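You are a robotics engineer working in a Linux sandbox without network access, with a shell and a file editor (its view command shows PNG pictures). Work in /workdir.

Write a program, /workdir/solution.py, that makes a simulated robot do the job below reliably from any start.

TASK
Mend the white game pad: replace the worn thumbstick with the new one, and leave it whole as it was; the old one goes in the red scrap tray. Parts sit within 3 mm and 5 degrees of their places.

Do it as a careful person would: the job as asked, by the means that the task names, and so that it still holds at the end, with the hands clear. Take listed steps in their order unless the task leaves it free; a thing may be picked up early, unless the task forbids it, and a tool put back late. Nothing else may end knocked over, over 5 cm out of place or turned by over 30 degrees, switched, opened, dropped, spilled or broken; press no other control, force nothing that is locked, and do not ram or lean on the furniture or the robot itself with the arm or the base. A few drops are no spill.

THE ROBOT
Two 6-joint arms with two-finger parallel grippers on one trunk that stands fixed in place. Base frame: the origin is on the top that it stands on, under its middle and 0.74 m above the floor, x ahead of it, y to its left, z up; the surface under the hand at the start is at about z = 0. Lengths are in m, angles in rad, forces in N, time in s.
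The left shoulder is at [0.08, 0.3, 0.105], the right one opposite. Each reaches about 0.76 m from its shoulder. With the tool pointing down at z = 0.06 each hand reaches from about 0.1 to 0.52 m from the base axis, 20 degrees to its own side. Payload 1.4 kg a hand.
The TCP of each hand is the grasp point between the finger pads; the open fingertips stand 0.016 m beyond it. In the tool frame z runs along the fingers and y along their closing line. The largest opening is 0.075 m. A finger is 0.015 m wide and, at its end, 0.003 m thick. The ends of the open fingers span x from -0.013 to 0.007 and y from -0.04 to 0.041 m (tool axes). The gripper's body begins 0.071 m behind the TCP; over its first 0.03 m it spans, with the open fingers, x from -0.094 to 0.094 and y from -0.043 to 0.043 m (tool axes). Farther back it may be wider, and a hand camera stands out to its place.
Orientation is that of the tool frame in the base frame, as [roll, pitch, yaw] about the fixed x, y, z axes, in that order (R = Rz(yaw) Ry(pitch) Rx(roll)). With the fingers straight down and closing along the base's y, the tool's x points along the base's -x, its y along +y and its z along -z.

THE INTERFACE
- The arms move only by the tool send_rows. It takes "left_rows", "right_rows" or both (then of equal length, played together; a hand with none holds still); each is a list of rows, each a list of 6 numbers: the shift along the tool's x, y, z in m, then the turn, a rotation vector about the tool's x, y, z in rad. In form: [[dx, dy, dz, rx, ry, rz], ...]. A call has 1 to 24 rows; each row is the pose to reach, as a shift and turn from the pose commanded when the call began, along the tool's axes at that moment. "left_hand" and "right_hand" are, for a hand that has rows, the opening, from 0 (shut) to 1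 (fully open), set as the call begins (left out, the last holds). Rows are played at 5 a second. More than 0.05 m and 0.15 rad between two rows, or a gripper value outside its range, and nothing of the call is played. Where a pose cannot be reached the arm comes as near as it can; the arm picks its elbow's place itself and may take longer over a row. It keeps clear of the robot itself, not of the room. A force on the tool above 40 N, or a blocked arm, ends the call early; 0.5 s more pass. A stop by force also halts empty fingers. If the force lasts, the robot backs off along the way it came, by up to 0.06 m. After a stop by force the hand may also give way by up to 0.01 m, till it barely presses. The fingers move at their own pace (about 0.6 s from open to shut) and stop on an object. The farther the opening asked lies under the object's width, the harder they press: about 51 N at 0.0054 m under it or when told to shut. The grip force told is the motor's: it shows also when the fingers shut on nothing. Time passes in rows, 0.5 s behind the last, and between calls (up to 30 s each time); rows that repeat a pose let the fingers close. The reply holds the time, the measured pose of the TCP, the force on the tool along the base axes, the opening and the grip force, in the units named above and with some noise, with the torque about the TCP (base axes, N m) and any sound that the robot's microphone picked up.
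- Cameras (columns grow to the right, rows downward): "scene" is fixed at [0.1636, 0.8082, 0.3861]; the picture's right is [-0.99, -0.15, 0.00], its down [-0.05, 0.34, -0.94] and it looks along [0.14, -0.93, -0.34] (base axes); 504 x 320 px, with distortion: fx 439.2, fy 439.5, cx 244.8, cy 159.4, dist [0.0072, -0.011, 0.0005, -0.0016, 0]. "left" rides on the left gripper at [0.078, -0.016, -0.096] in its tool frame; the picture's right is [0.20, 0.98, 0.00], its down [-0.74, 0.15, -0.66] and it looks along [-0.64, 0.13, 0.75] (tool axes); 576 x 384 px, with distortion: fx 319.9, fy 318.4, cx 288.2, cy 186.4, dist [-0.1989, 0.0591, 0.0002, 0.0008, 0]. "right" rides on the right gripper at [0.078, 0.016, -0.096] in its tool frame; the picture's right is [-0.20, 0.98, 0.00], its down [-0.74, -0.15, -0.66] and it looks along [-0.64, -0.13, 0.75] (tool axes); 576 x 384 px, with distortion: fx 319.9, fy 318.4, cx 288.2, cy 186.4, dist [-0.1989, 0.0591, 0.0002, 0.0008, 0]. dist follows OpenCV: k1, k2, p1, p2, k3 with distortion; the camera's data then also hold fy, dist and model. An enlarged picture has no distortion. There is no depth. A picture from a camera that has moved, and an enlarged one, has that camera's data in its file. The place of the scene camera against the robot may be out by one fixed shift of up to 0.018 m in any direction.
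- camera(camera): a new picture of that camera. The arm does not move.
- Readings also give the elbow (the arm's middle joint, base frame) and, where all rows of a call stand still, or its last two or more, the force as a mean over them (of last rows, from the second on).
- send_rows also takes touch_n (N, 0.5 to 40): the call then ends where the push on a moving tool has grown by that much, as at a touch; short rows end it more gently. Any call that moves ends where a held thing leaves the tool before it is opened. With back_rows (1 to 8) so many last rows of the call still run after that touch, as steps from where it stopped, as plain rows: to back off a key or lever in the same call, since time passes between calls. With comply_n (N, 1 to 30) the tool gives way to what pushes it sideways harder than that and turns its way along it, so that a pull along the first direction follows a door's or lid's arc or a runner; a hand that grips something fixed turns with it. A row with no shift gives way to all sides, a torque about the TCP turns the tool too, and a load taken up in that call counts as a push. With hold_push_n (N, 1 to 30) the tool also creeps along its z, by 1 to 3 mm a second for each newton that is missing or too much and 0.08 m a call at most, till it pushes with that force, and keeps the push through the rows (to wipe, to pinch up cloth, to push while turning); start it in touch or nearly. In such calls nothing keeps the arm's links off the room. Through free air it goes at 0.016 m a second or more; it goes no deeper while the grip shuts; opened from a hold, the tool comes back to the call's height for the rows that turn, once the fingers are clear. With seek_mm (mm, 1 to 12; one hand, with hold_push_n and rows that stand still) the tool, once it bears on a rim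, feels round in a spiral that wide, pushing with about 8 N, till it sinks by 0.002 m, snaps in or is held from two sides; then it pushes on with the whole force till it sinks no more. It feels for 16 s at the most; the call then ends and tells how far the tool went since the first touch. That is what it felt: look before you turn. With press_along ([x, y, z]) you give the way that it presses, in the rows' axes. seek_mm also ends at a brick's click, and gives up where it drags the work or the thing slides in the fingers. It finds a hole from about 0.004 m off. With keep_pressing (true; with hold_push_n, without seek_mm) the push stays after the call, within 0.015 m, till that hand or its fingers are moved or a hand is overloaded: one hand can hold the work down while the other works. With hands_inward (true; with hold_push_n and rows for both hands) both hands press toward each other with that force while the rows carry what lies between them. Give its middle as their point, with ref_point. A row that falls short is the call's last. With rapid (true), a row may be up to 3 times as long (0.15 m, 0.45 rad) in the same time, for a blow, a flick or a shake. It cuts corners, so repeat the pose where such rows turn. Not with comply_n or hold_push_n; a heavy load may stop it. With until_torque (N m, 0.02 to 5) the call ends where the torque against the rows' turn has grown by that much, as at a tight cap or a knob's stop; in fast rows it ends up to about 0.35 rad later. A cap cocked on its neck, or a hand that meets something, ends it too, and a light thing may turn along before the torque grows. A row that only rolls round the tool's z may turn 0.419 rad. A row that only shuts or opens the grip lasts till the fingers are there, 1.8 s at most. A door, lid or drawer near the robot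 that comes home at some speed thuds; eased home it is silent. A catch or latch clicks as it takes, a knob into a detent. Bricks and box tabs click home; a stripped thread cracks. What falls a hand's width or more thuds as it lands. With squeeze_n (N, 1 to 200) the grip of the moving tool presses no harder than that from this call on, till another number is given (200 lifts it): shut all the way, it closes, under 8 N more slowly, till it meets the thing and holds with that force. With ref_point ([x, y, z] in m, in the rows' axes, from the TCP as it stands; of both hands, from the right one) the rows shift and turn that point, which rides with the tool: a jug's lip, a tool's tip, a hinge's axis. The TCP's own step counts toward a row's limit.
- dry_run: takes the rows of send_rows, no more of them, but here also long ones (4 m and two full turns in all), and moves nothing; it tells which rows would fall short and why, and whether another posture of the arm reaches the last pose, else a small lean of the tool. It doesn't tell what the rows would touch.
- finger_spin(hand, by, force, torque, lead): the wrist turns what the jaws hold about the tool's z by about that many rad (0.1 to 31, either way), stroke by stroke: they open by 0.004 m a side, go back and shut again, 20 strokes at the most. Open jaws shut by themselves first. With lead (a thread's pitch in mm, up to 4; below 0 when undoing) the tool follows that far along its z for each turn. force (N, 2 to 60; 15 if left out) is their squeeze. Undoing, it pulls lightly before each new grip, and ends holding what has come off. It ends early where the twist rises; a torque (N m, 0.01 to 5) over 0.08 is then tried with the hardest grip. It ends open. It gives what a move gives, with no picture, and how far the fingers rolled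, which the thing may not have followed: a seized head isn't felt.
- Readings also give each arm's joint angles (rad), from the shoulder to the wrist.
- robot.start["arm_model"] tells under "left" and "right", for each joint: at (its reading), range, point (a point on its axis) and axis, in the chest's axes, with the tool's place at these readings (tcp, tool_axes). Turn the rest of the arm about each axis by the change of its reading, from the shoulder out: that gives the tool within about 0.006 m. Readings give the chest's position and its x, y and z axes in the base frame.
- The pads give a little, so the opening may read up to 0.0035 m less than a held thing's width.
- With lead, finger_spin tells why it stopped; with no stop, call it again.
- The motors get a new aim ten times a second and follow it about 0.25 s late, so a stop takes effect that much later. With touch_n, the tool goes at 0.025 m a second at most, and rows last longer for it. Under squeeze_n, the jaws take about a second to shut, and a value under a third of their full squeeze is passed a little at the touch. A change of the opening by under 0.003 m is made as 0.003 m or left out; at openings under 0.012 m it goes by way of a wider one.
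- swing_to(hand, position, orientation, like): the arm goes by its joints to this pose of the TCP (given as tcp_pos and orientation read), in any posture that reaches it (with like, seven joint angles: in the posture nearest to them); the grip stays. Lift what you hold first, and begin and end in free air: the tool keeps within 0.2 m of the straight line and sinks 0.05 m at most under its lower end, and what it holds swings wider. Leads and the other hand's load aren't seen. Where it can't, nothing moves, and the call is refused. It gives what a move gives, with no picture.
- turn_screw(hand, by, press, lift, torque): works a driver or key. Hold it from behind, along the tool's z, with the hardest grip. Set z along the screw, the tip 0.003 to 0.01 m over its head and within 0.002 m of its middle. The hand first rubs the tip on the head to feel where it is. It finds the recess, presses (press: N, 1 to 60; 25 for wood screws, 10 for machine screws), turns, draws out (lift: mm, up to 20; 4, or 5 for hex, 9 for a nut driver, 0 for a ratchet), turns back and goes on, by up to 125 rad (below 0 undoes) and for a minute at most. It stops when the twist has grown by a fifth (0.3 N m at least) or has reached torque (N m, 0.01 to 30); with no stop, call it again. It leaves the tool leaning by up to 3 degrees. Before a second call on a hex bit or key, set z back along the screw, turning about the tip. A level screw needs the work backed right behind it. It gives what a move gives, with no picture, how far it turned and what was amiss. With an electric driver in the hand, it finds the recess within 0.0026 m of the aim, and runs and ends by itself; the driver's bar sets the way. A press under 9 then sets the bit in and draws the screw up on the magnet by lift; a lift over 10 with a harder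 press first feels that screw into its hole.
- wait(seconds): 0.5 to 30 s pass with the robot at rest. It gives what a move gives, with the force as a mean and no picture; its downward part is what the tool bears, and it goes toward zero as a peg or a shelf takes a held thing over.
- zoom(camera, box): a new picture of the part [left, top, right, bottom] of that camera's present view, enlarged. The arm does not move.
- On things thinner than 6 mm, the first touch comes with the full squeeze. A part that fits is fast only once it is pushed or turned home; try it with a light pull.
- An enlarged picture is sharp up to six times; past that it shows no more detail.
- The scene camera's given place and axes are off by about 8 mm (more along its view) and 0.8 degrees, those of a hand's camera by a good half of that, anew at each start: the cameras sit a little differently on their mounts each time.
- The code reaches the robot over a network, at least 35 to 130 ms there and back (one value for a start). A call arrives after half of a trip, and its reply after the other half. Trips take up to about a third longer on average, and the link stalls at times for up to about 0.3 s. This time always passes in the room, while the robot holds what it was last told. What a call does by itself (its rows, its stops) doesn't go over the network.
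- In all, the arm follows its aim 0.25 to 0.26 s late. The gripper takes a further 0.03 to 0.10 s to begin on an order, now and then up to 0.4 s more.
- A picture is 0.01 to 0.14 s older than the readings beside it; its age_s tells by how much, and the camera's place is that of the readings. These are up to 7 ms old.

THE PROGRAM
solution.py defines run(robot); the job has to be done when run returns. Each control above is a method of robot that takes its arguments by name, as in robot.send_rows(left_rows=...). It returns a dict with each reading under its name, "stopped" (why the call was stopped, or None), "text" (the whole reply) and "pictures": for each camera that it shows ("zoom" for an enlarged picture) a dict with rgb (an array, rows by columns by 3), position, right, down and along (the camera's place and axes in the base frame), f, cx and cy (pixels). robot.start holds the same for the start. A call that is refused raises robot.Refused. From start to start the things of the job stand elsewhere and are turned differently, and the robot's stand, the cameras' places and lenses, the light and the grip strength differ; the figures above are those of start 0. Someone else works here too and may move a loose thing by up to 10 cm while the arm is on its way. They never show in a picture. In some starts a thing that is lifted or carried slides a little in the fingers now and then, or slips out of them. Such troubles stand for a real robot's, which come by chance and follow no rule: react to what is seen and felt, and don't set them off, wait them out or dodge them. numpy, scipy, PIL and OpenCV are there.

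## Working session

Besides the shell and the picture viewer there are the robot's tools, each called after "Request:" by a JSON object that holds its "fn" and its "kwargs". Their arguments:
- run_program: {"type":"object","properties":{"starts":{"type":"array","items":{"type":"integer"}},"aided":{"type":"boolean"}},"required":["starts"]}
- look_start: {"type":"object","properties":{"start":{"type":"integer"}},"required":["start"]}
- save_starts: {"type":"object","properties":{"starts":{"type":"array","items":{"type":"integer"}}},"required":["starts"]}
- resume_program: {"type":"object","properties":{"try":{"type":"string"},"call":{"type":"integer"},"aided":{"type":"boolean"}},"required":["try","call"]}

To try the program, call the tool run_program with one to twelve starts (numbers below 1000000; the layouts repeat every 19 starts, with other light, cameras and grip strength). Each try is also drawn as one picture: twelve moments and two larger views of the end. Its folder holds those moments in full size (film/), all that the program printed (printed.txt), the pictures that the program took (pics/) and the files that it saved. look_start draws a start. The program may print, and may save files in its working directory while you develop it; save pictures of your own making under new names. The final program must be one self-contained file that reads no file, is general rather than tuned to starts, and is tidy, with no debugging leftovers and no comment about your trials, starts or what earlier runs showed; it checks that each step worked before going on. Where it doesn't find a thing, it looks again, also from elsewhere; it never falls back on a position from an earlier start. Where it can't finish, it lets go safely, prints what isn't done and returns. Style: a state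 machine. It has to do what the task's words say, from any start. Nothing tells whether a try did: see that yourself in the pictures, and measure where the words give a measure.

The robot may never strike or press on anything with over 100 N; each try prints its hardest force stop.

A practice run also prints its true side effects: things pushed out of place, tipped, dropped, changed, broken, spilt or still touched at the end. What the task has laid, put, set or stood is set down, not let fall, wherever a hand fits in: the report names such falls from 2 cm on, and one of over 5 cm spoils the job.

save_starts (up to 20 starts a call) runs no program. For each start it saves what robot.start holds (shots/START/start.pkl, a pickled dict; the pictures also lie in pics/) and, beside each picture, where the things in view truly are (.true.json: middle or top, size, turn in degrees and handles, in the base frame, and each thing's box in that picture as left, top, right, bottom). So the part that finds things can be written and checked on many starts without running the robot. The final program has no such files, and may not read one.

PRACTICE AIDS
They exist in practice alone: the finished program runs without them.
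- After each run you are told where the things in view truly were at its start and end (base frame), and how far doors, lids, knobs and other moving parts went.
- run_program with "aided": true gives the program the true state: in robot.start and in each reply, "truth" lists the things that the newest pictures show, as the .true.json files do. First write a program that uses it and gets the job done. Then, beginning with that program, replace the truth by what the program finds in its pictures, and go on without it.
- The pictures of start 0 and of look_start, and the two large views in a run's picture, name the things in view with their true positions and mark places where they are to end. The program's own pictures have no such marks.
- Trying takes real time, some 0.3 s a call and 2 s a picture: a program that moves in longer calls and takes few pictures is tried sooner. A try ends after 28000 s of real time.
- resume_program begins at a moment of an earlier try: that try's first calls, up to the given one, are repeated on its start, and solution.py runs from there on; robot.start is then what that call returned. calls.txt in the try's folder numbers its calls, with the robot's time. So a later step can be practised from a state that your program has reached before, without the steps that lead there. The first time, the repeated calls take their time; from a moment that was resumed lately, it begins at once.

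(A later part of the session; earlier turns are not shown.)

```bash
cd /workdir && ls && wc -l src/*.py && cat src/a_geom.py src/b_shape.py src/c_parts.py
```

```text
__pycache__
dev
pics
runs
shots
solution.py
src
start0
   95 src/a_geom.py
  157 src/b_shape.py
  174 src/c_parts.py
  184 src/d_view.py
  301 src/e_arm.py
  243 src/f_bench.py
  390 src/g_job.py
 1544 total
import itertools

import cv2
import numpy as np
from scipy.spatial import ConvexHull
from scipy.spatial.transform import Rotation

# --------------------------------------------------------------------------
# Geometry.  Lengths are in mm, angles in rad, poses are 4 x 4 matrices.
# --------------------------------------------------------------------------
PI = np.pi
DEG = PI / 180


def rot(vector):
    return cv2.Rodrigues(np.asarray(vector, float))[0]


def rotvec(matrix):
    return Rotation.from_matrix(matrix[:3, :3]).as_rotvec()


def pose(position=(0, 0, 0), rotation=None):
    result = np.eye(4)
    result[:3, 3] = position
    if rotation is not None:
        result[:3, :3] = rotation
    return result


def flat(x, y, z, yaw=0.0):
    return pose((x, y, z), rot((0, 0, yaw)))


def pointing_down(position, yaw=0.0):
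    """The tool straight down; at yaw 0 its camera stands on the side of -x."""
    return pose(position, rot((0, 0, yaw)) @ np.diag([-1.0, 1.0, -1.0]))


def inv(frame):
    return pose(-frame[:3, :3].T @ frame[:3, 3], frame[:3, :3].T)


def apply(frame, points):
    return np.asarray(points, float) @ frame[:3, :3].T + frame[:3, 3]


def twist(frame):
    return np.r_[frame[:3, 3], rotvec(frame)]


def from_twist(values):
    return pose(values[:3], rot(values[3:6]))


def shifted(frame, shift):
    return pose(frame[:3, 3] + shift, frame[:3, :3])


def unit(vectors):
    vectors = np.asarray(vectors, float)
    return vectors / np.maximum(np.linalg.norm(vectors, axis=-1, keepdims=True), 1e-9)


def wrap(angle, period=2 * PI):
    return (angle + period / 2) % period - period / 2


def yaw_of(frame):
    return np.arctan2(frame[1, 0] - frame[0, 1], frame[0, 0] + frame[1, 1])


def tilt_of(frame):
    return np.arccos(np.clip(frame[2, 2], -1, 1))


def levelled(frame, z=0.0):
    return flat(frame[0, 3], frame[1, 3], z, yaw_of(frame))


def between(start, end, share):
    turn = rotvec(end[:3, :3] @ start[:3, :3].T)
    return pose(start[:3, 3] + share * (end[:3, 3] - start[:3, 3]), rot(share * turn) @ start[:3, :3])


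def distance(start, end):
    """How far two poses are apart: (mm, rad)."""
    step = twist(inv(start) @ end)
    return np.linalg.norm(step[:3]), np.linalg.norm(step[3:])


def spread(*deviations):
    return np.diag(np.array(deviations, float) ** 2)


# --------------------------------------------------------------------------
# Edge models: outlines are lofted into solids whose contours can be drawn
# for any point of view.
# --------------------------------------------------------------------------
ANY, DARK, LIGHT, TEAL, YELLOW, BLUE, ORANGE, GREEN, RED = range(9)


def circle(radius, x=0.0, y=0.0, count=40):
    angles = np.arange(count) * 2 * PI / count
    normals = np.c_[np.cos(angles), np.sin(angles)]
    return normals * radius + (x, y), normals


def polygon(corners, radii, step=1.5):
    """Points and outward normals of a counter-clockwise polygon with round corners."""
    corners = np.asarray(corners, float)
    arcs = []
    for i, radius in enumerate(np.broadcast_to(radii, len(corners))):
        before = unit(corners[i] - corners[i - 1])
        after = unit(corners[(i + 1) % len(corners)] - corners[i])
        turn = np.arctan2(before[0] * after[1] - before[1] * after[0], before @ after)
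        count = int(abs(turn) / 0.25) + 2
        angles = np.arctan2(-before[0], before[1]) + np.linspace(0, turn, count)
        normals = np.c_[np.cos(angles), np.sin(angles)]
        first = corners[i] - before * radius * np.tan(abs(turn) / 2)
        arcs.append((first + np.sign(turn) * radius * (normals - normals[0]), normals))
    points, normals = [], []
    for (arc, arc_normals), (following, _) in zip(arcs, arcs[1:] + arcs[:1]):
        count = int(np.linalg.norm(following[0] - arc[-1]) / step + 0.37) + 2
        side = np.linspace(arc[-1], following[0], count)[1:-1]
        points += [arc, side]
        normals += [arc_normals, np.tile(arc_normals[-1], (len(side), 1))]
    return np.vstack(points), np.vstack(normals)


def oblong(width, depth, radius=0.05, x=0.0, y=0.0, step=1.5):
    corners = np.array([(1, -1), (1, 1), (-1, 1), (-1, -1)]) * (width / 2, depth / 2)
    return polygon(corners + (x, y), radius, step)


def hole(outline):
    return outline[0][::-1], -outline[1][::-1]


def wall(low, high, top=0.0, bottom=0.0):
    """Profile (inset, height) of an upright wall with rounded ends."""
    quarter = np.linspace(0, PI / 2, 6)
    start = [(bottom * (1 - np.sin(a)), low + bottom * (1 - np.cos(a))) for a in quarter]
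    end = [(top * (1 - np.cos(a)), high - top * (1 - np.sin(a))) for a in quarter]
    return (start if bottom else start[:1]) + (end if top else end[:1])


class Shape:
    """Candidate contour pieces of a rigid thing, and the blocks that hide what is behind."""

    # Columns of `edges`: middle, direction, both face normals, outward direction,
    # length, look as an outline, look as a crease (-1: none).
    def __init__(self):
        self.edges = np.zeros((0, 18))
        self.blocks = []

    def add(self, start, end, first, second, out, look, crease):
        start, end, first, second, out = (
            np.reshape(a, (-1, 3)) for a in np.broadcast_arrays(start, end, first, second, out))
        length = np.linalg.norm(end - start, axis=1)
        rows = np.c_[(start + end) / 2, unit(end - start), first, second, unit(out), length,
                     np.full(len(start), look), np.full(len(start), crease)]
        self.edges = np.vstack([self.edges, rows[length > 0.25]])

    def loft(self, outline, profile, look, crease=-1, foot=True, solid=True):
        points, normals = outline
        profile = np.asarray(profile, float)
        grid = np.array([np.c_[points - normals * inset, np.full(len(points), z)]
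                         for inset, z in profile])
        sides = unit(normals + np.roll(normals, -1, 0))
        slopes = unit(np.vstack([(-1, 0), np.diff(profile, axis=0), (1, 0)]))
        faces = np.array([np.c_[sides * rise, np.full(len(sides), run)] for run, rise in slopes])
        for j, ring in enumerate(grid):
            sharp = slopes[j] @ slopes[j + 1] < 0.85
            kind = (look if j == 0 and foot else crease if j else -1) if sharp else -1
            self.add(ring, np.roll(ring, -1, 0), faces[j], faces[j + 1],
                      faces[j] + faces[j + 1], look, kind)
            if j:
                previous = np.roll(faces[j], 1, 0)
                bent = np.sum(previous * faces[j], 1) < 0.99999
                count = int(np.linalg.norm(profile[j] - profile[j - 1]) / 1.5 + 0.37) + 2
                line = np.linspace(grid[j - 1][bent], ring[bent], count)
                self.add(line[:-1], line[1:], previous[bent], faces[j][bent],
                          previous[bent] + faces[j][bent], look, -1)
        if solid:
            self.block(outline, profile[0, 1], profile[-1, 1], shrink=0.3 + 0.5 * profile[-1, 0])

    def paint(self, outline, z, look, frame=np.eye(4)):
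        """An edge between two colours on a flat face."""
        points, normals = outline
        ring = apply(frame, np.c_[points, np.full(len(points), z)])
        out = np.c_[normals + np.roll(normals, -1, 0), np.zeros(len(points))] @ frame[:3, :3].T
        self.add(ring, np.roll(ring, -1, 0), frame[:3, 2], frame[:3, 2], out, look, look)

    def block(self, outline, low, high, holes=(), shrink=0.3):
        points = outline[0] - outline[1] * shrink
        corner, far = points.min(0) - 0.5, points.max(0) + 0.5
        mask = np.zeros(np.ceil((far - corner) * 5).astype(int)[::-1] + 1, np.uint8)
        for ring, value in [(points, 1)] + [(h[0] + h[1] * 0.3, 0) for h in holes]:
            cv2.fillPoly(mask, [np.round((ring - corner) * 5).astype(np.int32)], value)
        self.blocks.append((np.eye(4), np.r_[corner, low + 0.15], np.r_[far, high - 0.15], mask))

    def placed(self, frame, hiding_only=False):
        result = Shape()
        if not hiding_only:
            result.edges = self.edges.copy()
            result.edges[:, :3] = apply(frame, self.edges[:, :3])
            for k in (3, 6, 9, 12):
                result.edges[:, k:k + 3] = self.edges[:, k:k + 3] @ frame[:3, :3].T
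        result.blocks = [(b[0] @ inv(frame),) + b[1:] for b in self.blocks]
        return result

    def thinned(self, count):
        """The same shape with only about so many of its contour pieces."""
        result = Shape()
        total = np.cumsum(self.edges[:, 15])
        result.edges = self.edges[np.unique(np.searchsorted(total, np.linspace(0, total[-1], count)[1:-1]))]
        result.blocks = self.blocks
        return result

    def __add__(self, other):
        result = Shape()
        result.edges = np.vstack([self.edges, other.edges])
        result.blocks = self.blocks + other.blocks
        return result

    def hides(self, points, eye):
        """Which of the points cannot be seen from the eye."""
        hidden = np.zeros(len(points), bool)
        for into, low, high, mask in self.blocks:
            start = apply(into, points)
            way = apply(into, eye) - start
            way[np.abs(way) < 1e-9] = 1e-9
            a, b = (low - start) / way, (high - start) / way
            enter, leave = np.minimum(a, b).max(1).clip(0), np.maximum(a, b).min(1).clip(None, 1)
            hit = np.flatnonzero((leave > enter) & ~hidden)
            along = np.linspace(enter[hit], leave[hit], 14)[..., None]
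            cells = np.round((start[hit, :2] + along * way[hit, :2] - low[:2]) * 5).astype(int)
            hidden[hit] = mask[cells[..., 1], cells[..., 0]].any(0)
        return hidden

    def contour(self, eye):
        """Indices and looks of the pieces that show as edges from the eye."""
        ray = unit(eye - self.edges[:, :3])
        first, second = (np.sum(ray * self.edges[:, k:k + 3], 1) for k in (6, 9))
        outline = (first > 0) != (second > 0)
        crease = (np.minimum(first, second) > 0.06) & (self.edges[:, 17] >= 0)
        index = np.flatnonzero(outline | crease)
        index = index[~self.hides(self.edges[index, :3], eye)]
        return index, np.where(outline, self.edges[:, 16], self.edges[:, 17])[index].astype(int)


# --------------------------------------------------------------------------
# The parts, each with its origin at the level of its underside.  The pad's
# frame lies on the mat under the face plate: x to the disc, y off the grips.
# --------------------------------------------------------------------------
STICK_PLACES = [(-26, -7), (26, -7)]
POST_PLACES = [(-51, 9), (51, 9)]
LOCK_PLACE = (0, 8)


def body_shape():
    shape = Shape()
    corners, radii = [(34.05, -28.95), (49.6, -80.6), (86.2, -80.3), (67.95, 28.85)], [6.2, 16.5, 16.4, 12]
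    outline = polygon(corners + [(-x, y) for x, y in corners[::-1]], radii + radii[::-1], 2.5)
    shape.loft(outline, wall(0, 14, 3.75, 2.7), DARK, foot=False)
    shape.paint(oblong(120, 49, step=2), 14.3, GREEN)
    shape.loft(circle(3.1, *LOCK_PLACE, 24), [(0, 14.3), (0, 30.8), (1.25, 33)], LIGHT)
    for side, stick, post in zip((-1, 1), STICK_PLACES, POST_PLACES):
        shape.block(oblong(28, 38, 13, 62 * side, -56), 14, 26)
        shape.block(oblong(3, 50, 0.1, 62 * side), 14, 21)
        shape.loft(oblong(27.7, 7.2, 1.5, 44 * side, 31.2), wall(1.6, 12.2, 2.6, 2.6), DARK, foot=False)
        shape.loft(circle(3.62, *post, 24), [(0, 14.3), (0, 43.5), (1.25, 45.4)], LIGHT)
        outer, inner = (oblong(side, side, 0.05, *stick, 1.2) for side in (29.1, 27))
        shape.loft(outer, wall(14.3, 19.6), LIGHT, solid=False)
        shape.loft(hole(inner), wall(14.3, 19.6), LIGHT, crease=LIGHT, foot=False, solid=False)
        shape.block(outer, 14, 19.6, [inner])
    return shape


def plate_shape():
    shape = Shape()
    outline = oblong(131.5, 57.6, 4.8, step=2.5)
    shape.loft(outline, wall(0, 26, 2.5), ANY, solid=False)
    holes = [circle(10.6, *place) for place in STICK_PLACES] + [circle(4.42, *place, 24) for place in POST_PLACES]
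    for ring in holes:
        shape.loft(hole(ring), wall(24, 26), LIGHT, crease=LIGHT, foot=False, solid=False)
    shape.block(outline, 24, 26, holes, shrink=2.8)
    shape.block(outline, 0, 24, [oblong(127, 53, 4)], shrink=0.4)
    for x in (-11, 11):
        shape.paint(oblong(9.2, 4.3, 0.3, x, 16.05, 1), 26.3, DARK)
    return shape


def bracket_shape():
    shape = Shape()
    outline = oblong(84, 43.6, y=-2.7, step=2)
    holes = [circle(10, *place) for place in STICK_PLACES] + [circle(3.9, *LOCK_PLACE, 24)]
    for ring in [outline] + [hole(ring) for ring in holes]:
        shape.loft(ring, wall(6.3, 8), ANY, crease=ANY, foot=False, solid=False)
    shape.block(outline, 6.3, 8, holes)
    for y in (-23.7, 18.3):
        shape.block(oblong(84.6, 2.2, y=y), 0, 7)
    return shape


def cap_shape():
    shape = Shape()
    shape.loft(circle(6.5, count=64), wall(0, 9.8, 1.5), ORANGE)
    return shape


def stick_shape(worn):
    shape = Shape()
    shape.loft(oblong(24.2, 24.2, step=1), wall(0, 10.4), ANY, crease=ANY)
    for k in range(4):
        side = pose(rotation=rot((0, 0, k * PI / 2)) @ rot((PI / 2, 0, 0)))
        shape.paint(oblong(13.7, 4.35, y=7.45, step=0.7), 12.1, TEAL, side)
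    shape.loft(circle(7.42, count=32), wall(10.4, 11.5), DARK)
    shape.loft(circle(3, count=24), wall(16, 32.1), DARK, foot=False)
    shape.loft(circle(8.47), wall(32.1, 41.05, 1.75), ANY if worn else DARK, foot=False)
    if not worn:
        shape.paint(circle(6.42), 41.35, TEAL)
        shape.paint(hole(circle(4.5)), 41.35, TEAL)
    return shape


def disc_shape():
    shape = Shape()
    shape.loft(circle(11.8), wall(0, 9.3, 1.6), BLUE)
    for x, y in circle(6.92, count=4)[0]:
        shape.loft(circle(3.78, x, y, 20), wall(9.3, 10.4), YELLOW)
    return shape


def cross_shape():
    shape = Shape()
    arm = [(11.3, -3.75, 0), (11.3, 3.75, 0), (4.5, 3.75, 0), (3.75, 4.5, 0)]
    corners = np.vstack([apply(flat(0, 0, 0, k * PI / 2), arm)[:, :2] for k in range(4)])
    shape.loft(polygon(corners, [0.4, 0.4, 0.05, 0.05] * 4, 1), wall(0, 9.7, 0.4), DARK)
    return shape


def tray_shape():
    shape = Shape()
    outer, inner = oblong(101, 91, 8, step=2.5), oblong(95, 85, 5, step=2.5)
    shape.loft(outer, wall(0, 25, 1.5), RED, solid=False)
    shape.block(outer, 0, 25, [inner], shrink=1.5)
    shape.block(outer, 0, 4)
    return shape


def fingertip_shape(width):
    """Those edges of the open fingers that stand out against the mat, in the tool's frame."""
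    shape = Shape()
    for side in (-1, 1):
        mirror = np.array([1, side, 1])
        for start, end, faces, out, count in (
                ((6.25, 3.35, 13.3), (6.28, 5.3, 2.2), ((1, 0, 0), (-1, 0, 0)), (0, 1, 0), 12),
                ((6.5, 1.25, 16), (6.5, 2.35, 16), ((1, 0, 0), (-1, 0, 0)), (0, 0, 1), 4),
                ((3.9, 0, 16), (-3.7, 0, 16), ((0, -1, 0), (0, 0, 1)), (0, -1, 0.2), 8),
                ((-7.5, 0, 13.4), (-26.6, 0.27, -8.7), ((0, -1, 0), (-1, 0, 0)), (0, -1, 0), 12)):
            line = (np.linspace(start, end, count + 1) + (0, width / 2, 0)) * mirror
            shape.add(line[:-1], line[1:], faces[0] * mirror, faces[1] * mirror, out * mirror, DARK, -1)
    return shape


# Corners (x, y outwards from the inner face, z) of convex bodies that hold one finger and its rail.
FINGER_BODIES = [
    [(x, y, z) for z, xs, thick in ((16, (6.5, -5.5), 3), (0, (6.5, -19.5), 5.7), (-12, (10, -30), 8))
     for x in xs for y in (0, thick)],
    [(x, y, z) for z, xs, thick in ((-5, (8, -24), 6.5), (-60, (24, -70), 25)) for x in xs for y in (0, thick)],
    [(x, y, z) for x in (12, -94) for y in (-40, 30) for z in (-60, -90)]]
FINGER_LENGTH = 16.0  # from the TCP to the fingertips


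class Part:
    """A thing of the job: how it looks, how it is held, and how it goes onto the pad."""

    def __init__(self, name, shape, folds, grip=(0, 0, 0), yaw=0.0, width=0, opening=75,
                 seat=None, entries=(), steady=None, push_yaw=0.0, spot=None):
        self.name, self.shape = name, shape
        self.folds = folds  # how often it looks the same in one turn
        self.grasp = pointing_down(grip, yaw)  # the tool in the part's frame
        self.width, self.opening = width, opening
        self.seat = seat  # its pose in the pad's frame
        self.entries = entries  # heights over the seat at which it slips over or into something
        self.steady = steady  # push fits only: where a fingertip holds the pad down meanwhile
        self.push_yaw = push_yaw  # push fits only: how the hand is turned to press it home
        self.spot = spot  # where it is best laid aside
        self.low, self.high = shape.edges[:, :3].min(0) * (1, 1, 0), shape.edges[:, :3].max(0)

    def corners(self, margin=0.0):
        return np.array(list(itertools.product(*zip(self.low - margin, self.high + margin))))

    def footprint(self):
        xs, ys = (np.linspace(a, b, int((b - a) / 15) + 2) for a, b in zip(self.low[:2], self.high[:2]))
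        return np.array([(x, y, 0) for x in xs for y in ys])

    def gaps(self, frame, points):
        """Level distances of points from this part where it stands."""
        local = apply(inv(frame), points)[:, :2]
        return np.linalg.norm(np.maximum(self.low[:2] - local, local - self.high[:2]).clip(0), axis=1)


ON_PLATE, ON_GRIP = (0, -21, 40), (-62, -55, 31)
CROSS = Part("direction cross", cross_shape(), 4, (-2.5, 0, 18.5), width=22.2, opening=36,
             seat=flat(*POST_PLACES[0], 40), entries=(5.4,), steady=ON_PLATE, spot=(250, 185))
DISC = Part("button disc", disc_shape(), 4, (0, 0, 18.5), width=22.7, opening=38,
            seat=flat(*POST_PLACES[1], 40), entries=(5.4,), steady=ON_PLATE, spot=(245, 240))
PLATE = Part("face plate", plate_shape(), 1, (0, 0, 24), width=57.3,
             seat=flat(0, 0, 14), entries=(17.3, 7.4), steady=ON_GRIP, push_yaw=PI / 2, spot=(365, 200))
CAP = Part("lock cap", cap_shape(), 24, (0, 1, 18.5), PI / 2, width=12, opening=25,
           seat=flat(*LOCK_PLACE, 27), entries=(6,), steady=ON_GRIP, push_yaw=PI / 2, spot=(255, 295))
BRACKET = Part("stick bracket", bracket_shape(), 1, (0, -2.7, 17.3), width=43, opening=58,
               seat=flat(0, 0, 19), entries=(30, 7.7), spot=(365, 290))
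WORN, SOUND, NEW = (
    Part(name, stick_shape(name.startswith("worn")), 4, (0, 0, 46), width=15.8, opening=32,
         entries=(5.6,), spot=spot)
    for name, spot in (("worn thumbstick", (265, -10)), ("sound thumbstick", (250, 130)),
                       ("new thumbstick", (230, -50))))
PAD = Part("game pad", body_shape(), 1, (0, 0, 21), width=57.5)
PAD.high[2] = 56
TRAY = Part("scrap tray", tray_shape(), 2)
```

```bash
cd /workdir && cat src/d_view.py src/e_arm.py
```

```text
# --------------------------------------------------------------------------
# Pictures, and fitting edge models to them.
# --------------------------------------------------------------------------
# How the colour changes from outside to inside of an edge, by look (R, G, B).
CONTRASTS = np.array([(0, 0, 0), (-.33, -.34, -.33), (.33, .34, .33), (-.9, .7, .6), (.6, .5, -1.),
                      (-1., -.2, .7), (.9, -.45, -.75), (-.5, .1, -.5), (.7, -.8, -.5)])


class View:
    """An enlarged (so undistorted) picture with its camera's pose in some frame."""

    def __init__(self, picture, camera, cover=()):
        self.rgb = picture["rgb"]
        self.image = cv2.GaussianBlur(self.rgb.astype(np.float32), (0, 0), 0.8)
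        self.focal = float(picture["f"])
        self.centre = np.array([picture["cx"], picture["cy"]], float) - 0.5
        self.size = np.array(self.rgb.shape[1::-1])
        self.camera = camera
        self.cover = cover  # convex bodies in front, in the camera's frame

    def project(self, local):
        return local[..., :2] / np.maximum(local[..., 2:], 1.0) * self.focal + self.centre

    def pixels(self, points):
        return self.project(apply(inv(self.camera), points))

    def rays(self, pixels):
        pixels = np.asarray(pixels, float)
        local = np.concatenate([(pixels - self.centre) / self.focal, np.ones_like(pixels[..., :1])], -1)
        return unit(local @ self.camera[:3, :3].T)

    def on_level(self, pixels, z):
        rays = self.rays(pixels)
        return self.camera[:3, 3] + rays * (z - self.camera[2, 3]) / np.minimum(rays[..., 2:], -1e-3)

    def spans(self, local, margin):
        """Which points (camera frame) lie in the picture."""
        pixels = self.project(local)
        return ((pixels > margin) & (pixels < self.size - 1 - margin)).all(1) & (local[:, 2] > 20)

    def shows(self, local):
        """Which points (camera frame) lie in the picture and not behind the fingers."""
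        seen = self.spans(local, 4)
        for planes in (body.equations - (0, 0, 0, 1.0) for body in self.cover):
            slope = local @ planes[:, :3].T
            limit = -planes[:, 3] / np.where(np.abs(slope) < 1e-9, 1e-9, slope)
            enter = np.where(slope < 0, limit, 0).max(1)
            leave = np.where(slope >= 0, limit, 1).min(1).clip(None, 1)
            seen &= enter >= leave
        return seen

    def sample(self, pixels, image=None):
        pixels = np.ascontiguousarray(pixels, np.float32)
        return cv2.remap(self.image if image is None else image, pixels, None, cv2.INTER_LINEAR,
                         borderMode=cv2.BORDER_REPLICATE)


class Trace:
    """The contour of a shape as one view should show it."""

    def __init__(self, view, shape, frame, others=None):
        self.view = view
        eye = view.camera[:3, 3]
        index, looks = shape.contour(apply(inv(frame), eye))
        points = shape.edges[index, :3]
        keep = view.shows(apply(inv(view.camera) @ frame, points))
        if others is not None:
            keep &= ~others.hides(apply(frame, points), eye)
        self.index, self.looks = index[keep], looks[keep]
        self.share = shape.edges[self.index, 15].sum() / max(shape.edges[index, 15].sum(), 1e-6)
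        self.edges = shape.edges[self.index]
        into = inv(view.camera) @ frame
        points = self.edges[:, :3]
        self.local = apply(into, points)
        self.pixels = self.view.project(self.local)
        along = self.view.project(apply(into, points + 0.1 * self.edges[:, 3:6])) - self.pixels
        out = self.view.project(apply(into, points + 0.1 * self.edges[:, 12:15])) - self.pixels
        normals = unit(along[:, ::-1] * (1, -1))
        self.normals = normals * np.where(np.sum(normals * out, 1) < 0, -1, 1)[:, None]
        self.lengths = np.minimum(np.linalg.norm(along, axis=1) * 10 * self.edges[:, 15], 12)

    def jacobian(self, frame):
        """Change of each piece's place along its normal with a twist in the shape's frame."""
        depth = self.local[:, 2:]
        gradient = np.c_[self.normals, -np.sum(self.normals * self.local[:, :2] / depth, 1)]
        gradient = (gradient * self.view.focal / depth) @ (inv(self.view.camera) @ frame)[:3, :3]
        return np.c_[gradient, np.cross(self.edges[:, :3], gradient)]

    def responses(self, reach):
        """Edge strength across each piece, raw and as a share of the brightness there."""
        steps = np.arange(-reach - 2, reach + 3)
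        across = self.pixels[:, None] + self.normals[:, None] * steps[:, None]
        side = self.normals[:, None, ::-1] * (1.3, -1.3)
        colours = sum(self.view.sample(across + k * side) for k in (-1, 0, 1)) / 3
        change = (colours[:, :-2] - colours[:, 2:]) / 2
        raw = np.where((self.looks == ANY)[:, None], np.sqrt(np.mean(change ** 2, 2)),
                       np.einsum("nkc,nc->nk", change, CONTRASTS[self.looks]))
        return raw, raw / (colours[:, 1:-1].mean(2) + 45)

    def measure(self, reach):
        """Offset of the likeliest edge from each piece, and how clear that edge is (0 to 1)."""
        raw, share = self.responses(reach)
        before, middle, after = raw[:, :-2], raw[:, 1:-1], raw[:, 2:]
        steps = np.arange(-reach, reach + 1)
        clear = np.tanh(np.maximum(share[:, 1:-1] - 0.006, 0) / 0.06)
        clear *= (middle >= before) & (middle > after)
        best = np.argmax(clear * np.exp(-0.7 * (steps / reach) ** 2), 1)
        pick = np.arange(len(best)), best
        bend = np.minimum(before[pick] - 2 * middle[pick] + after[pick], -1e-6)
        fine = np.clip((before[pick] - after[pick]) / (2 * bend), -0.5, 0.5)
        return steps[best] + fine, clear[pick]


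class Fit:
    """A fitted pose, its covariance, how much of its contour shows, and how well the picture bears that out."""

    def __init__(self, frame, covariance, share=0.0, score=0.0):
        self.frame, self.covariance, self.share, self.score = frame, covariance, share, score


def best(fits):
    return max(fits, key=lambda fit: fit.score, default=Fit(None, None))


def refine(view, shape, frame, centre, covariance, others=None):
    """Moves a shape's pose onto the edges in a view; the covariance holds it near `centre`."""
    prior = np.linalg.inv(covariance)
    for reach in (10, 7, 5, 3, 3, 2):
        trace = Trace(view, shape, frame, others)
        if len(trace.index) < 12:
            return Fit(frame, covariance)
        offsets, clear = trace.measure(reach)
        slopes, lengths = trace.jacobian(frame), trace.lengths
        drift, step = twist(inv(centre) @ frame), np.zeros(6)
        for scale in (0.6, 0.45, 0.3, 0.3):
            error = (offsets - slopes @ step) / (scale * reach)
            weight = clear * lengths / 12 / (1 + error ** 2) ** 2 / max(0.3 * reach, 1.2) ** 2
            normal = slopes.T @ (slopes * weight[:, None]) + prior
            step = np.linalg.solve(normal, slopes.T @ (offsets * weight) - prior @ drift)
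        frame = frame @ from_twist(step)
    support = np.minimum(clear * 2, 1) * np.exp(-((offsets - slopes @ step) / 1.3) ** 2)
    return Fit(frame, np.linalg.inv(normal), trace.share, support @ lengths / lengths.sum())


def edge_maps(view, shrink):
    """Coarse edge strength along x and y for every look."""
    small = cv2.resize(view.image, None, fx=1 / shrink, fy=1 / shrink, interpolation=cv2.INTER_AREA)
    small = cv2.GaussianBlur(small, (0, 0), 0.7)
    level = small.mean(2, keepdims=True) + 45
    slopes = [cv2.Sobel(small, cv2.CV_32F, *order, scale=-1 / 8) / level for order in ((1, 0), (0, 1))]
    contrasts = np.vstack([CONTRASTS[LIGHT], CONTRASTS[1:]]).astype(np.float32)
    maps = np.stack([s @ contrasts.T for s in slopes], -1)
    strength = np.linalg.norm(maps, axis=-1, keepdims=True) + 1e-6
    free = np.ones(small.shape[:2], np.uint8)
    for body in view.cover:
        cv2.fillConvexPoly(free, cv2.convexHull(np.int32(view.project(body.points) / shrink)), 0)
    return maps / strength * np.tanh(np.maximum(strength - 0.008, 0) / 0.08) * free[..., None, None]


def search(view, shape, frames, reach, others=None, shrink=3, keep=3):
    """Slides each pose across the picture by up to `reach` mm; the best matches first."""
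    border = 70
    maps = np.pad(edge_maps(view, shrink), ((border, border + 1), (border, border + 1), (0, 0), (0, 0)))
    maps = np.ascontiguousarray(maps.transpose(2, 3, 0, 1))
    shape, found = shape.thinned(1600), []
    for frame in frames:
        trace = Trace(view, shape, frame, others)
        if len(trace.index) < 12:
            continue
        pick = np.unique(np.linspace(0, len(trace.index) - 1, 130).astype(int))
        depth = np.median(trace.local[:, 2])
        span = int(np.clip(reach * view.focal / depth / shrink, 1, border))
        u, v = np.round((trace.pixels[pick] + 0.5) / shrink - 0.5).astype(int).T + border - span
        looks, normals = trace.looks[pick], trace.normals[pick].astype(np.float32)
        windows = np.lib.stride_tricks.sliding_window_view(maps, (2 * span + 1,) * 2, (2, 3))[looks, :, v, u]
        match = np.einsum("nk,nkij->nij", normals, windows)
        match = np.where((looks == ANY)[:, None, None], 0.7 * match * match, match * np.abs(match.clip(-0.5)))
        score = match.sum(0) / (len(pick) + 15) * min(trace.share / 0.7, 1)
        v, u = np.unravel_index(np.argmax(score), score.shape)
        slide = np.array([u - span, v - span, 0]) * shrink * depth / view.focal
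        found.append((score[v, u], shifted(frame, view.camera[:3, :3] @ slide)))
    return [frame for _, frame in sorted(found, key=lambda item: -item[0])[:keep]]


# --------------------------------------------------------------------------
# The arms.  Their joints are springs with dry friction, and their readings
# are off by some degrees: moves are planned in joint space with the friction
# allowed for, and every sighting of a thing lying flat corrects the readings.
# The world is the base frame, lifted to the top of the mat.
# --------------------------------------------------------------------------
MAT_TOP = 6.0
UP = np.array([0.0, 0.0, 1.0])
STIFFNESS = np.array([80, 80, 80, 10, 10, 10]) * 1000.0  # N mm / rad
FRICTION = np.array([9.5, 25, 19, 24, 18, 16]) / 1000  # lag of a moving link behind its aim, rad
PLAY = np.array([3, 2, 1, 3, 2.5, 1.2]) / 1000  # a motor leads its link by up to this
PLAY_RATE = np.array([0.75, 0.08, 0.05, 0.12, 0.15, 0.09])
RUN_UP = np.array([8, -20, -25, 26, 16, 16]) / 1000  # moves every joint, but the tool only upwards
SHOULDER = np.eye(6)[1]  # this joint alone moves a hand near the mat almost plumb


class Trouble(Exception):
    """Something did not go as planned; the message says what."""


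class Stopped(Trouble):
    """The robot ended a move early."""


class Chain:
    """Forward and inverse kinematics of one arm."""

    JOINTS = [0, 1, 3, 4, 5, 6]

    def __init__(self, model, chest):
        origin = np.array(chest) * 1000 - (0, 0, MAT_TOP)
        self.rest = np.array(model["at"])[self.JOINTS]
        self.low, self.high = np.array(model["range"])[self.JOINTS].T
        self.points = np.array(model["point"])[self.JOINTS] * 1000 + origin
        self.axes = unit(np.array(model["axis"])[self.JOINTS])
        axes = Rotation.from_matrix(np.array(model["tool_axes"]).T).as_matrix()
        self.tool = pose(np.array(model["tcp"]) * 1000 + origin, axes)

    def motion(self, joints):
        """The tool's pose, and its shift and turn (base axes) for each joint."""
        frame, axes, points = np.eye(4), np.empty((6, 3)), np.empty((6, 3))
        for i, (axis, point) in enumerate(zip(self.axes, self.points)):
            axes[i], points[i] = frame[:3, :3] @ axis, apply(frame, point)
            turn = rot(axis * (joints[i] - self.rest[i]))
            frame = frame @ pose(point - turn @ point, turn)
        frame = frame @ self.tool
        return frame, np.vstack([np.cross(axes, frame[:3, 3] - points).T, axes.T])

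    def forward(self, joints):
        return self.motion(joints)[0]

    def solve(self, target, joints):
        """Joint angles for a pose, found from those given; None if there are none."""
        scale = np.array([1, 1, 1, 200, 200, 200])
        for _ in range(40):
            frame, slopes = self.motion(joints)
            error = scale * np.r_[target[:3, 3] - frame[:3, 3], rotvec(target[:3, :3] @ frame[:3, :3].T)]
            if np.abs(error).max() < 0.01:
                return joints
            slopes = slopes * scale[:, None]
            step = np.linalg.solve(slopes.T @ slopes + 4 * np.eye(6), slopes.T @ error)
            joints = joints + step * min(1, 0.4 / np.abs(step).max())
        return None

    def seed(self, target):
        """The resting posture, turned towards a pose."""
        joints = self.rest.copy()
        way = target[:2, 3] - self.points[0, :2]
        joints[0] = np.arctan2(way[1], way[0]) * self.axes[0, 2]
        frame, slopes = self.motion(joints)
        joints[5] += yaw_of(target @ inv(frame)) * np.sign(slopes[5, 5])
        return joints

    def margin(self, joints):
        return min((joints - self.low).min(), (self.high - joints).min())


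class Arm:
    """One arm with its gripper and camera."""

    def __init__(self, robot, side):
        self.robot, self.side = robot, side
        self.chain = Chain(robot.start["arm_model"][side], robot.start["chest position"])
        self.read(robot.start)
        self.aim = self.joints.copy()  # joint angles of the pose last commanded
        self.aim_known = False
        self.sag = np.zeros(6)  # aim less reading, without friction
        self.bias = np.zeros(6)  # true less read joint angles, here
        self.doubt = np.diag(np.full(6, 0.04 ** 2))  # covariance of the bias
        self.sounds = ""
        picture = robot.start["pictures"][side]
        self.lens = {key: picture[key] for key in ("f", "cx", "cy", "dist")}
        self.lens["size"] = np.array(picture["rgb"].shape[1::-1], float)
        axes = Rotation.from_matrix(np.c_[picture["right"], picture["down"], picture["along"]])
        camera = pose(np.array(picture["position"]) * 1000 - (0, 0, MAT_TOP), axes.as_matrix())
        self.mount = inv(self.chain.forward(self.joints)) @ camera
        self.calibrated = False

    def read(self, reply):
        axes = Rotation.from_euler("xyz", reply[self.side + "_orientation"]).as_matrix()
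        tool = pose(np.array(reply[self.side + "_tcp_pos"]) * 1000 - (0, 0, MAT_TOP), axes)
        joints = np.array(reply[self.side + "_joint angles"])[Chain.JOINTS]
        finer = self.chain.solve(tool, joints)
        self.joints = joints if finer is None else finer
        self.width = reply[self.side + "_grip_width"] * 1000

    def call(self, control, **arguments):
        """Makes the robot move, and takes in its reply."""
        try:
            reply = control(**arguments)
        except self.robot.Refused as refusal:
            raise Trouble(f"a move of the {self.side} arm was refused: {refusal}")
        before, lines = self.joints, reply["text"].splitlines()
        self.read(reply)
        self.sounds += "".join(line for line in lines if line.startswith("heard"))
        way = np.abs(self.joints - before)
        growth = 0.0015 + 0.15 * np.minimum(way, 0.1) + 0.1 * way[1:4].max() ** 0.5 * min(way.max(), 0.1)
        self.doubt = self.doubt + spread(*growth)
        excess = np.sqrt(np.maximum(np.diag(self.doubt) / 0.04 ** 2, 1))
        self.doubt = self.doubt / np.outer(excess, excess)
        reason = reply["stopped"] or next((line for line in lines if "out of reach" in line), None)
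        if reason:
            self.aim, self.aim_known = self.joints.copy(), False
            raise Stopped(f"the {self.side} arm was stopped: {reason}")

    @property
    def links(self):
        """The best guess of the true joint angles."""
        return self.joints + self.bias - np.clip(PLAY_RATE * (self.aim - self.joints), -PLAY, PLAY)

    @property
    def tool(self):
        return self.chain.forward(self.links)

    def joints_for(self, target, margin=0.04):
        """True joint angles for a pose, or None if it is out of reach."""
        links = self.chain.solve(target, self.chain.seed(target))
        return links if links is not None and self.chain.margin(links - self.bias) > margin else None

    def reaches(self, target):
        return self.joints_for(shifted(target, 8 * UP), 0.07) is not None

    def nearly(self, target):
        """True joint angles for a pose, the tool leaning outwards as far as it must to get there."""
        axis = np.cross(unit(np.r_[target[:2, 3] - self.chain.points[0, :2], 0]), UP)
        for lean in np.arange(0, 26, 2) * DEG:
            links = self.joints_for(pose(target[:3, 3], rot(axis * lean) @ target[:3, :3]))
            if links is not None:
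                return links
        raise Trouble(f"the {self.side} arm cannot reach {np.round(target[:3, 3])}")

    # ---- moving ----

    def play(self, aims, opening=None, **options):
        """Sends joint aims as rows, with more rows between them where a step is too long."""
        joints = [self.aim]
        for after in aims:
            shift, turn = distance(self.chain.forward(joints[-1]), self.chain.forward(after))
            joints += list(np.linspace(joints[-1], after, int(max(shift / 45, turn / 0.135)) + 2)[1:])
        if opening is not None:
            options[self.side + "_hand"] = float(np.clip(opening / 75, 0, 1))
        for first in range(1, len(joints), 24):
            start, batch = inv(self.chain.forward(self.aim)), joints[first:first + 24]
            rows = [(twist(start @ self.chain.forward(j)) / (1000, 1000, 1000, 1, 1, 1)).tolist() for j in batch]
            self.call(self.robot.send_rows, **{self.side + "_rows": rows}, **options)
            self.aim = batch[-1]

    def follow(self, path, opening=None):
        """Takes the links along a list of true joint angles, leading each joint by its friction."""
        before, lead, aims = self.links, np.zeros(6), []
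        for links in path:
            going = np.abs(links - before) > 0.0008
            turned = np.where(going, np.sign(links - before) * FRICTION, lead)
            if np.any(turned != lead):
                aims.append(before - self.bias + self.sag + np.where(turned != lead, 0.7 * turned, lead))
            lead, before = turned, np.where(going, links, before)
            aims.append(before - self.bias + self.sag + lead)
        self.play(aims + aims[-1:], opening)

    def route(self, *targets, step=25.0):
        """True joint angles along straight lines from here through these poses."""
        path = []
        for start, target in zip((self.tool,) + targets, targets):
            shift, turn = distance(start, target)
            count = int(max(shift / step, turn / 0.11)) + 1
            path += [self.nearly(between(start, target, (i + 1) / count)) for i in range(count)]
        return path

    def go(self, *targets, step=25.0, opening=None):
        """Goes straight from pose to pose, slowing down at the end."""
        path = [self.links] + self.route(*targets, step=step)
        self.follow(path[1:-1] + [path[-1] + rest * (path[-2] - path[-1]) for rest in (0.4, 0.1, 0)], opening)

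    def land(self, links, run_up=1.0, lead_in=None):
        """Comes down to these angles with all joints sliding the same way as ever, and learns their lag."""
        path = lead_in or [self.links + run_up * RUN_UP]
        self.follow(path + [links + rest * run_up * RUN_UP for rest in (1, 0.5, 0.2, 0.05, 0)])
        self.sag = (self.sag + 0.5 * np.clip(links - self.links, -0.012, 0.012)).clip(-0.03, 0.03)

    def dipped(self, links, drop):
        """These joint angles, with the shoulder alone turned so that the tool is that much lower."""
        return links - SHOULDER * drop / self.chain.motion(links)[1][2, 1]

    def dip(self, drop):
        """Sinks (or rises) by the shoulder alone; friction keeps the other joints where they are."""
        links, aims = self.links, []
        for share in np.r_[np.linspace(0, 1, int(abs(drop) / 3) + 2), 1]:
            aim = self.dipped(links, share * drop) - self.bias + self.sag + np.sign(drop) * FRICTION
            aims.append(np.where(SHOULDER, aim, self.aim))
        self.play(aims)

    def touch_down(self):
        """Sinks until something bears the hand or its load."""
        for _ in range(4):
            height = self.tool[2, 3]
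            self.dip(8)
            if height - self.tool[2, 3] < 5:
                return self.strain(self.links, (-2, 0, 0))
        raise Trouble(f"the {self.side} hand finds nothing to bear on")

    def resync(self):
        """In free air: commands the present pose outright, so that the aim is known again."""
        aim = self.relaxed()
        target = self.chain.forward(aim)
        self.call(self.robot.swing_to, hand=self.side, position=((target[:3, 3] + MAT_TOP * UP) / 1000).tolist(),
                  orientation=Rotation.from_matrix(target[:3, :3]).as_euler("xyz").tolist(),
                  like=np.insert(aim, 2, 0).tolist())
        self.aim, self.aim_known = aim, True

    def relaxed(self):
        return self.links - self.bias + self.sag

    def grip(self, opening, squeeze=200):
        self.play([self.relaxed()] * (4 if opening else 6), opening, squeeze_n=squeeze)

    def strain(self, links, forces):
        """Makes the tool, held at these angles, pull upwards (or push) with one force after another."""
        give = self.chain.motion(links)[1][2] / STIFFNESS
        aims = []
        for force in forces:
            lead = force * give - np.sign(force) * FRICTION
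            # The other joints get a little less, so that their friction holds them when the part gives.
            rest = np.sign(force) * max(abs(force) - 3, 0) * give
            aims.append(links - self.bias + self.sag + np.where(SHOULDER, lead if force else 0, rest))
        self.play(aims)

    # ---- seeing ----

    def cover(self):
        bodies = [(np.array(body) + (0, self.width / 2, 0)) * (1, side, 1)
                  for body in FINGER_BODIES for side in (-1, 1)]
        return [ConvexHull(apply(inv(self.mount), body)) for body in bodies]

    def picture(self, points=None, most=5.0):
        """An undistorted picture, enlarged as far as these world points allow."""
        lens, size = self.lens, self.lens["size"]
        box = np.r_[0, 0, size]
        if points is not None:
            local = apply(inv(self.tool @ self.mount), points)
            plane = (local[:, :2] / np.maximum(local[:, 2:], 20)).clip(-1.2, 1.2)
            square = np.minimum(np.sum(plane ** 2, 1, keepdims=True), 1.8)
            plane *= 1 + lens["dist"][0] * square + lens["dist"][1] * square ** 2
            pixels = (plane * lens["f"] + (lens["cx"], lens["cy"])).clip(0, size)
            half = np.clip((np.ptp(pixels, axis=0) / size).max(), 1 / most, 1) * size / 2
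            middle = ((pixels.min(0) + pixels.max(0)) / 2).clip(half, size - half)
            box = np.r_[middle - half, middle + half]
        picture = self.robot.zoom(camera=self.side, box=box.tolist())["pictures"]["zoom"]
        return View(picture, self.tool @ self.mount, self.cover())

    def calibrate(self):
        """Finds the camera's true place on the hand from the open fingertips."""
        tips = [(x, y, z) for x, z in ((12, 22), (-28, -10), (12, 0)) for y in (-50, 50)]
        view = self.picture(apply(self.tool, tips))
        view.camera, view.cover = self.mount, ()
        shape, covariance = fingertip_shape(75), spread(5, 5, 5, 0.006, 0.006, 0.006)
        starts = search(view, shape, [pose((0, 0, z)) for z in (-6, -3, 0, 3, 6)], 12, shrink=2)
        fit = best(refine(view, shape, start, np.eye(4), covariance) for start in starts)
        if fit.score > 0.7:
            self.mount, self.calibrated = inv(fit.frame) @ self.mount, True
        return fit

    def sway(self, frame):
        """How a thing seems to move, in its own frame, with an error in each joint's bias."""
        tool, slopes = self.chain.motion(self.links)
        shift = slopes[:3] + np.cross(slopes[3:].T, frame[:3, 3] - tool[:3, 3]).T
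        return -np.vstack([frame[:3, :3].T @ shift, frame[:3, :3].T @ slopes[3:]])

    def expect(self, frame, play, turn):
        """Covariance of the seeming pose of a thing on the mat whose place is known to play and turn."""
        sway, axes = self.sway(frame), np.kron(np.eye(2), frame[:3, :3])
        return sway @ self.doubt @ sway.T + axes.T @ spread(play, play, 0.2, 0.002, 0.002, turn) @ axes

    def learn(self, fit, guess, covariance):
        """Corrects the bias from the fit of a thing on the mat, and gives that thing's pose."""
        seen = inv(self.tool) @ fit.frame
        gain = self.doubt @ self.sway(guess).T @ np.linalg.inv(covariance)
        self.bias = self.bias + gain @ twist(inv(guess) @ fit.frame)
        self.doubt = self.doubt - gain @ (covariance - fit.covariance) @ gain.T
        return self.tool @ seen
```

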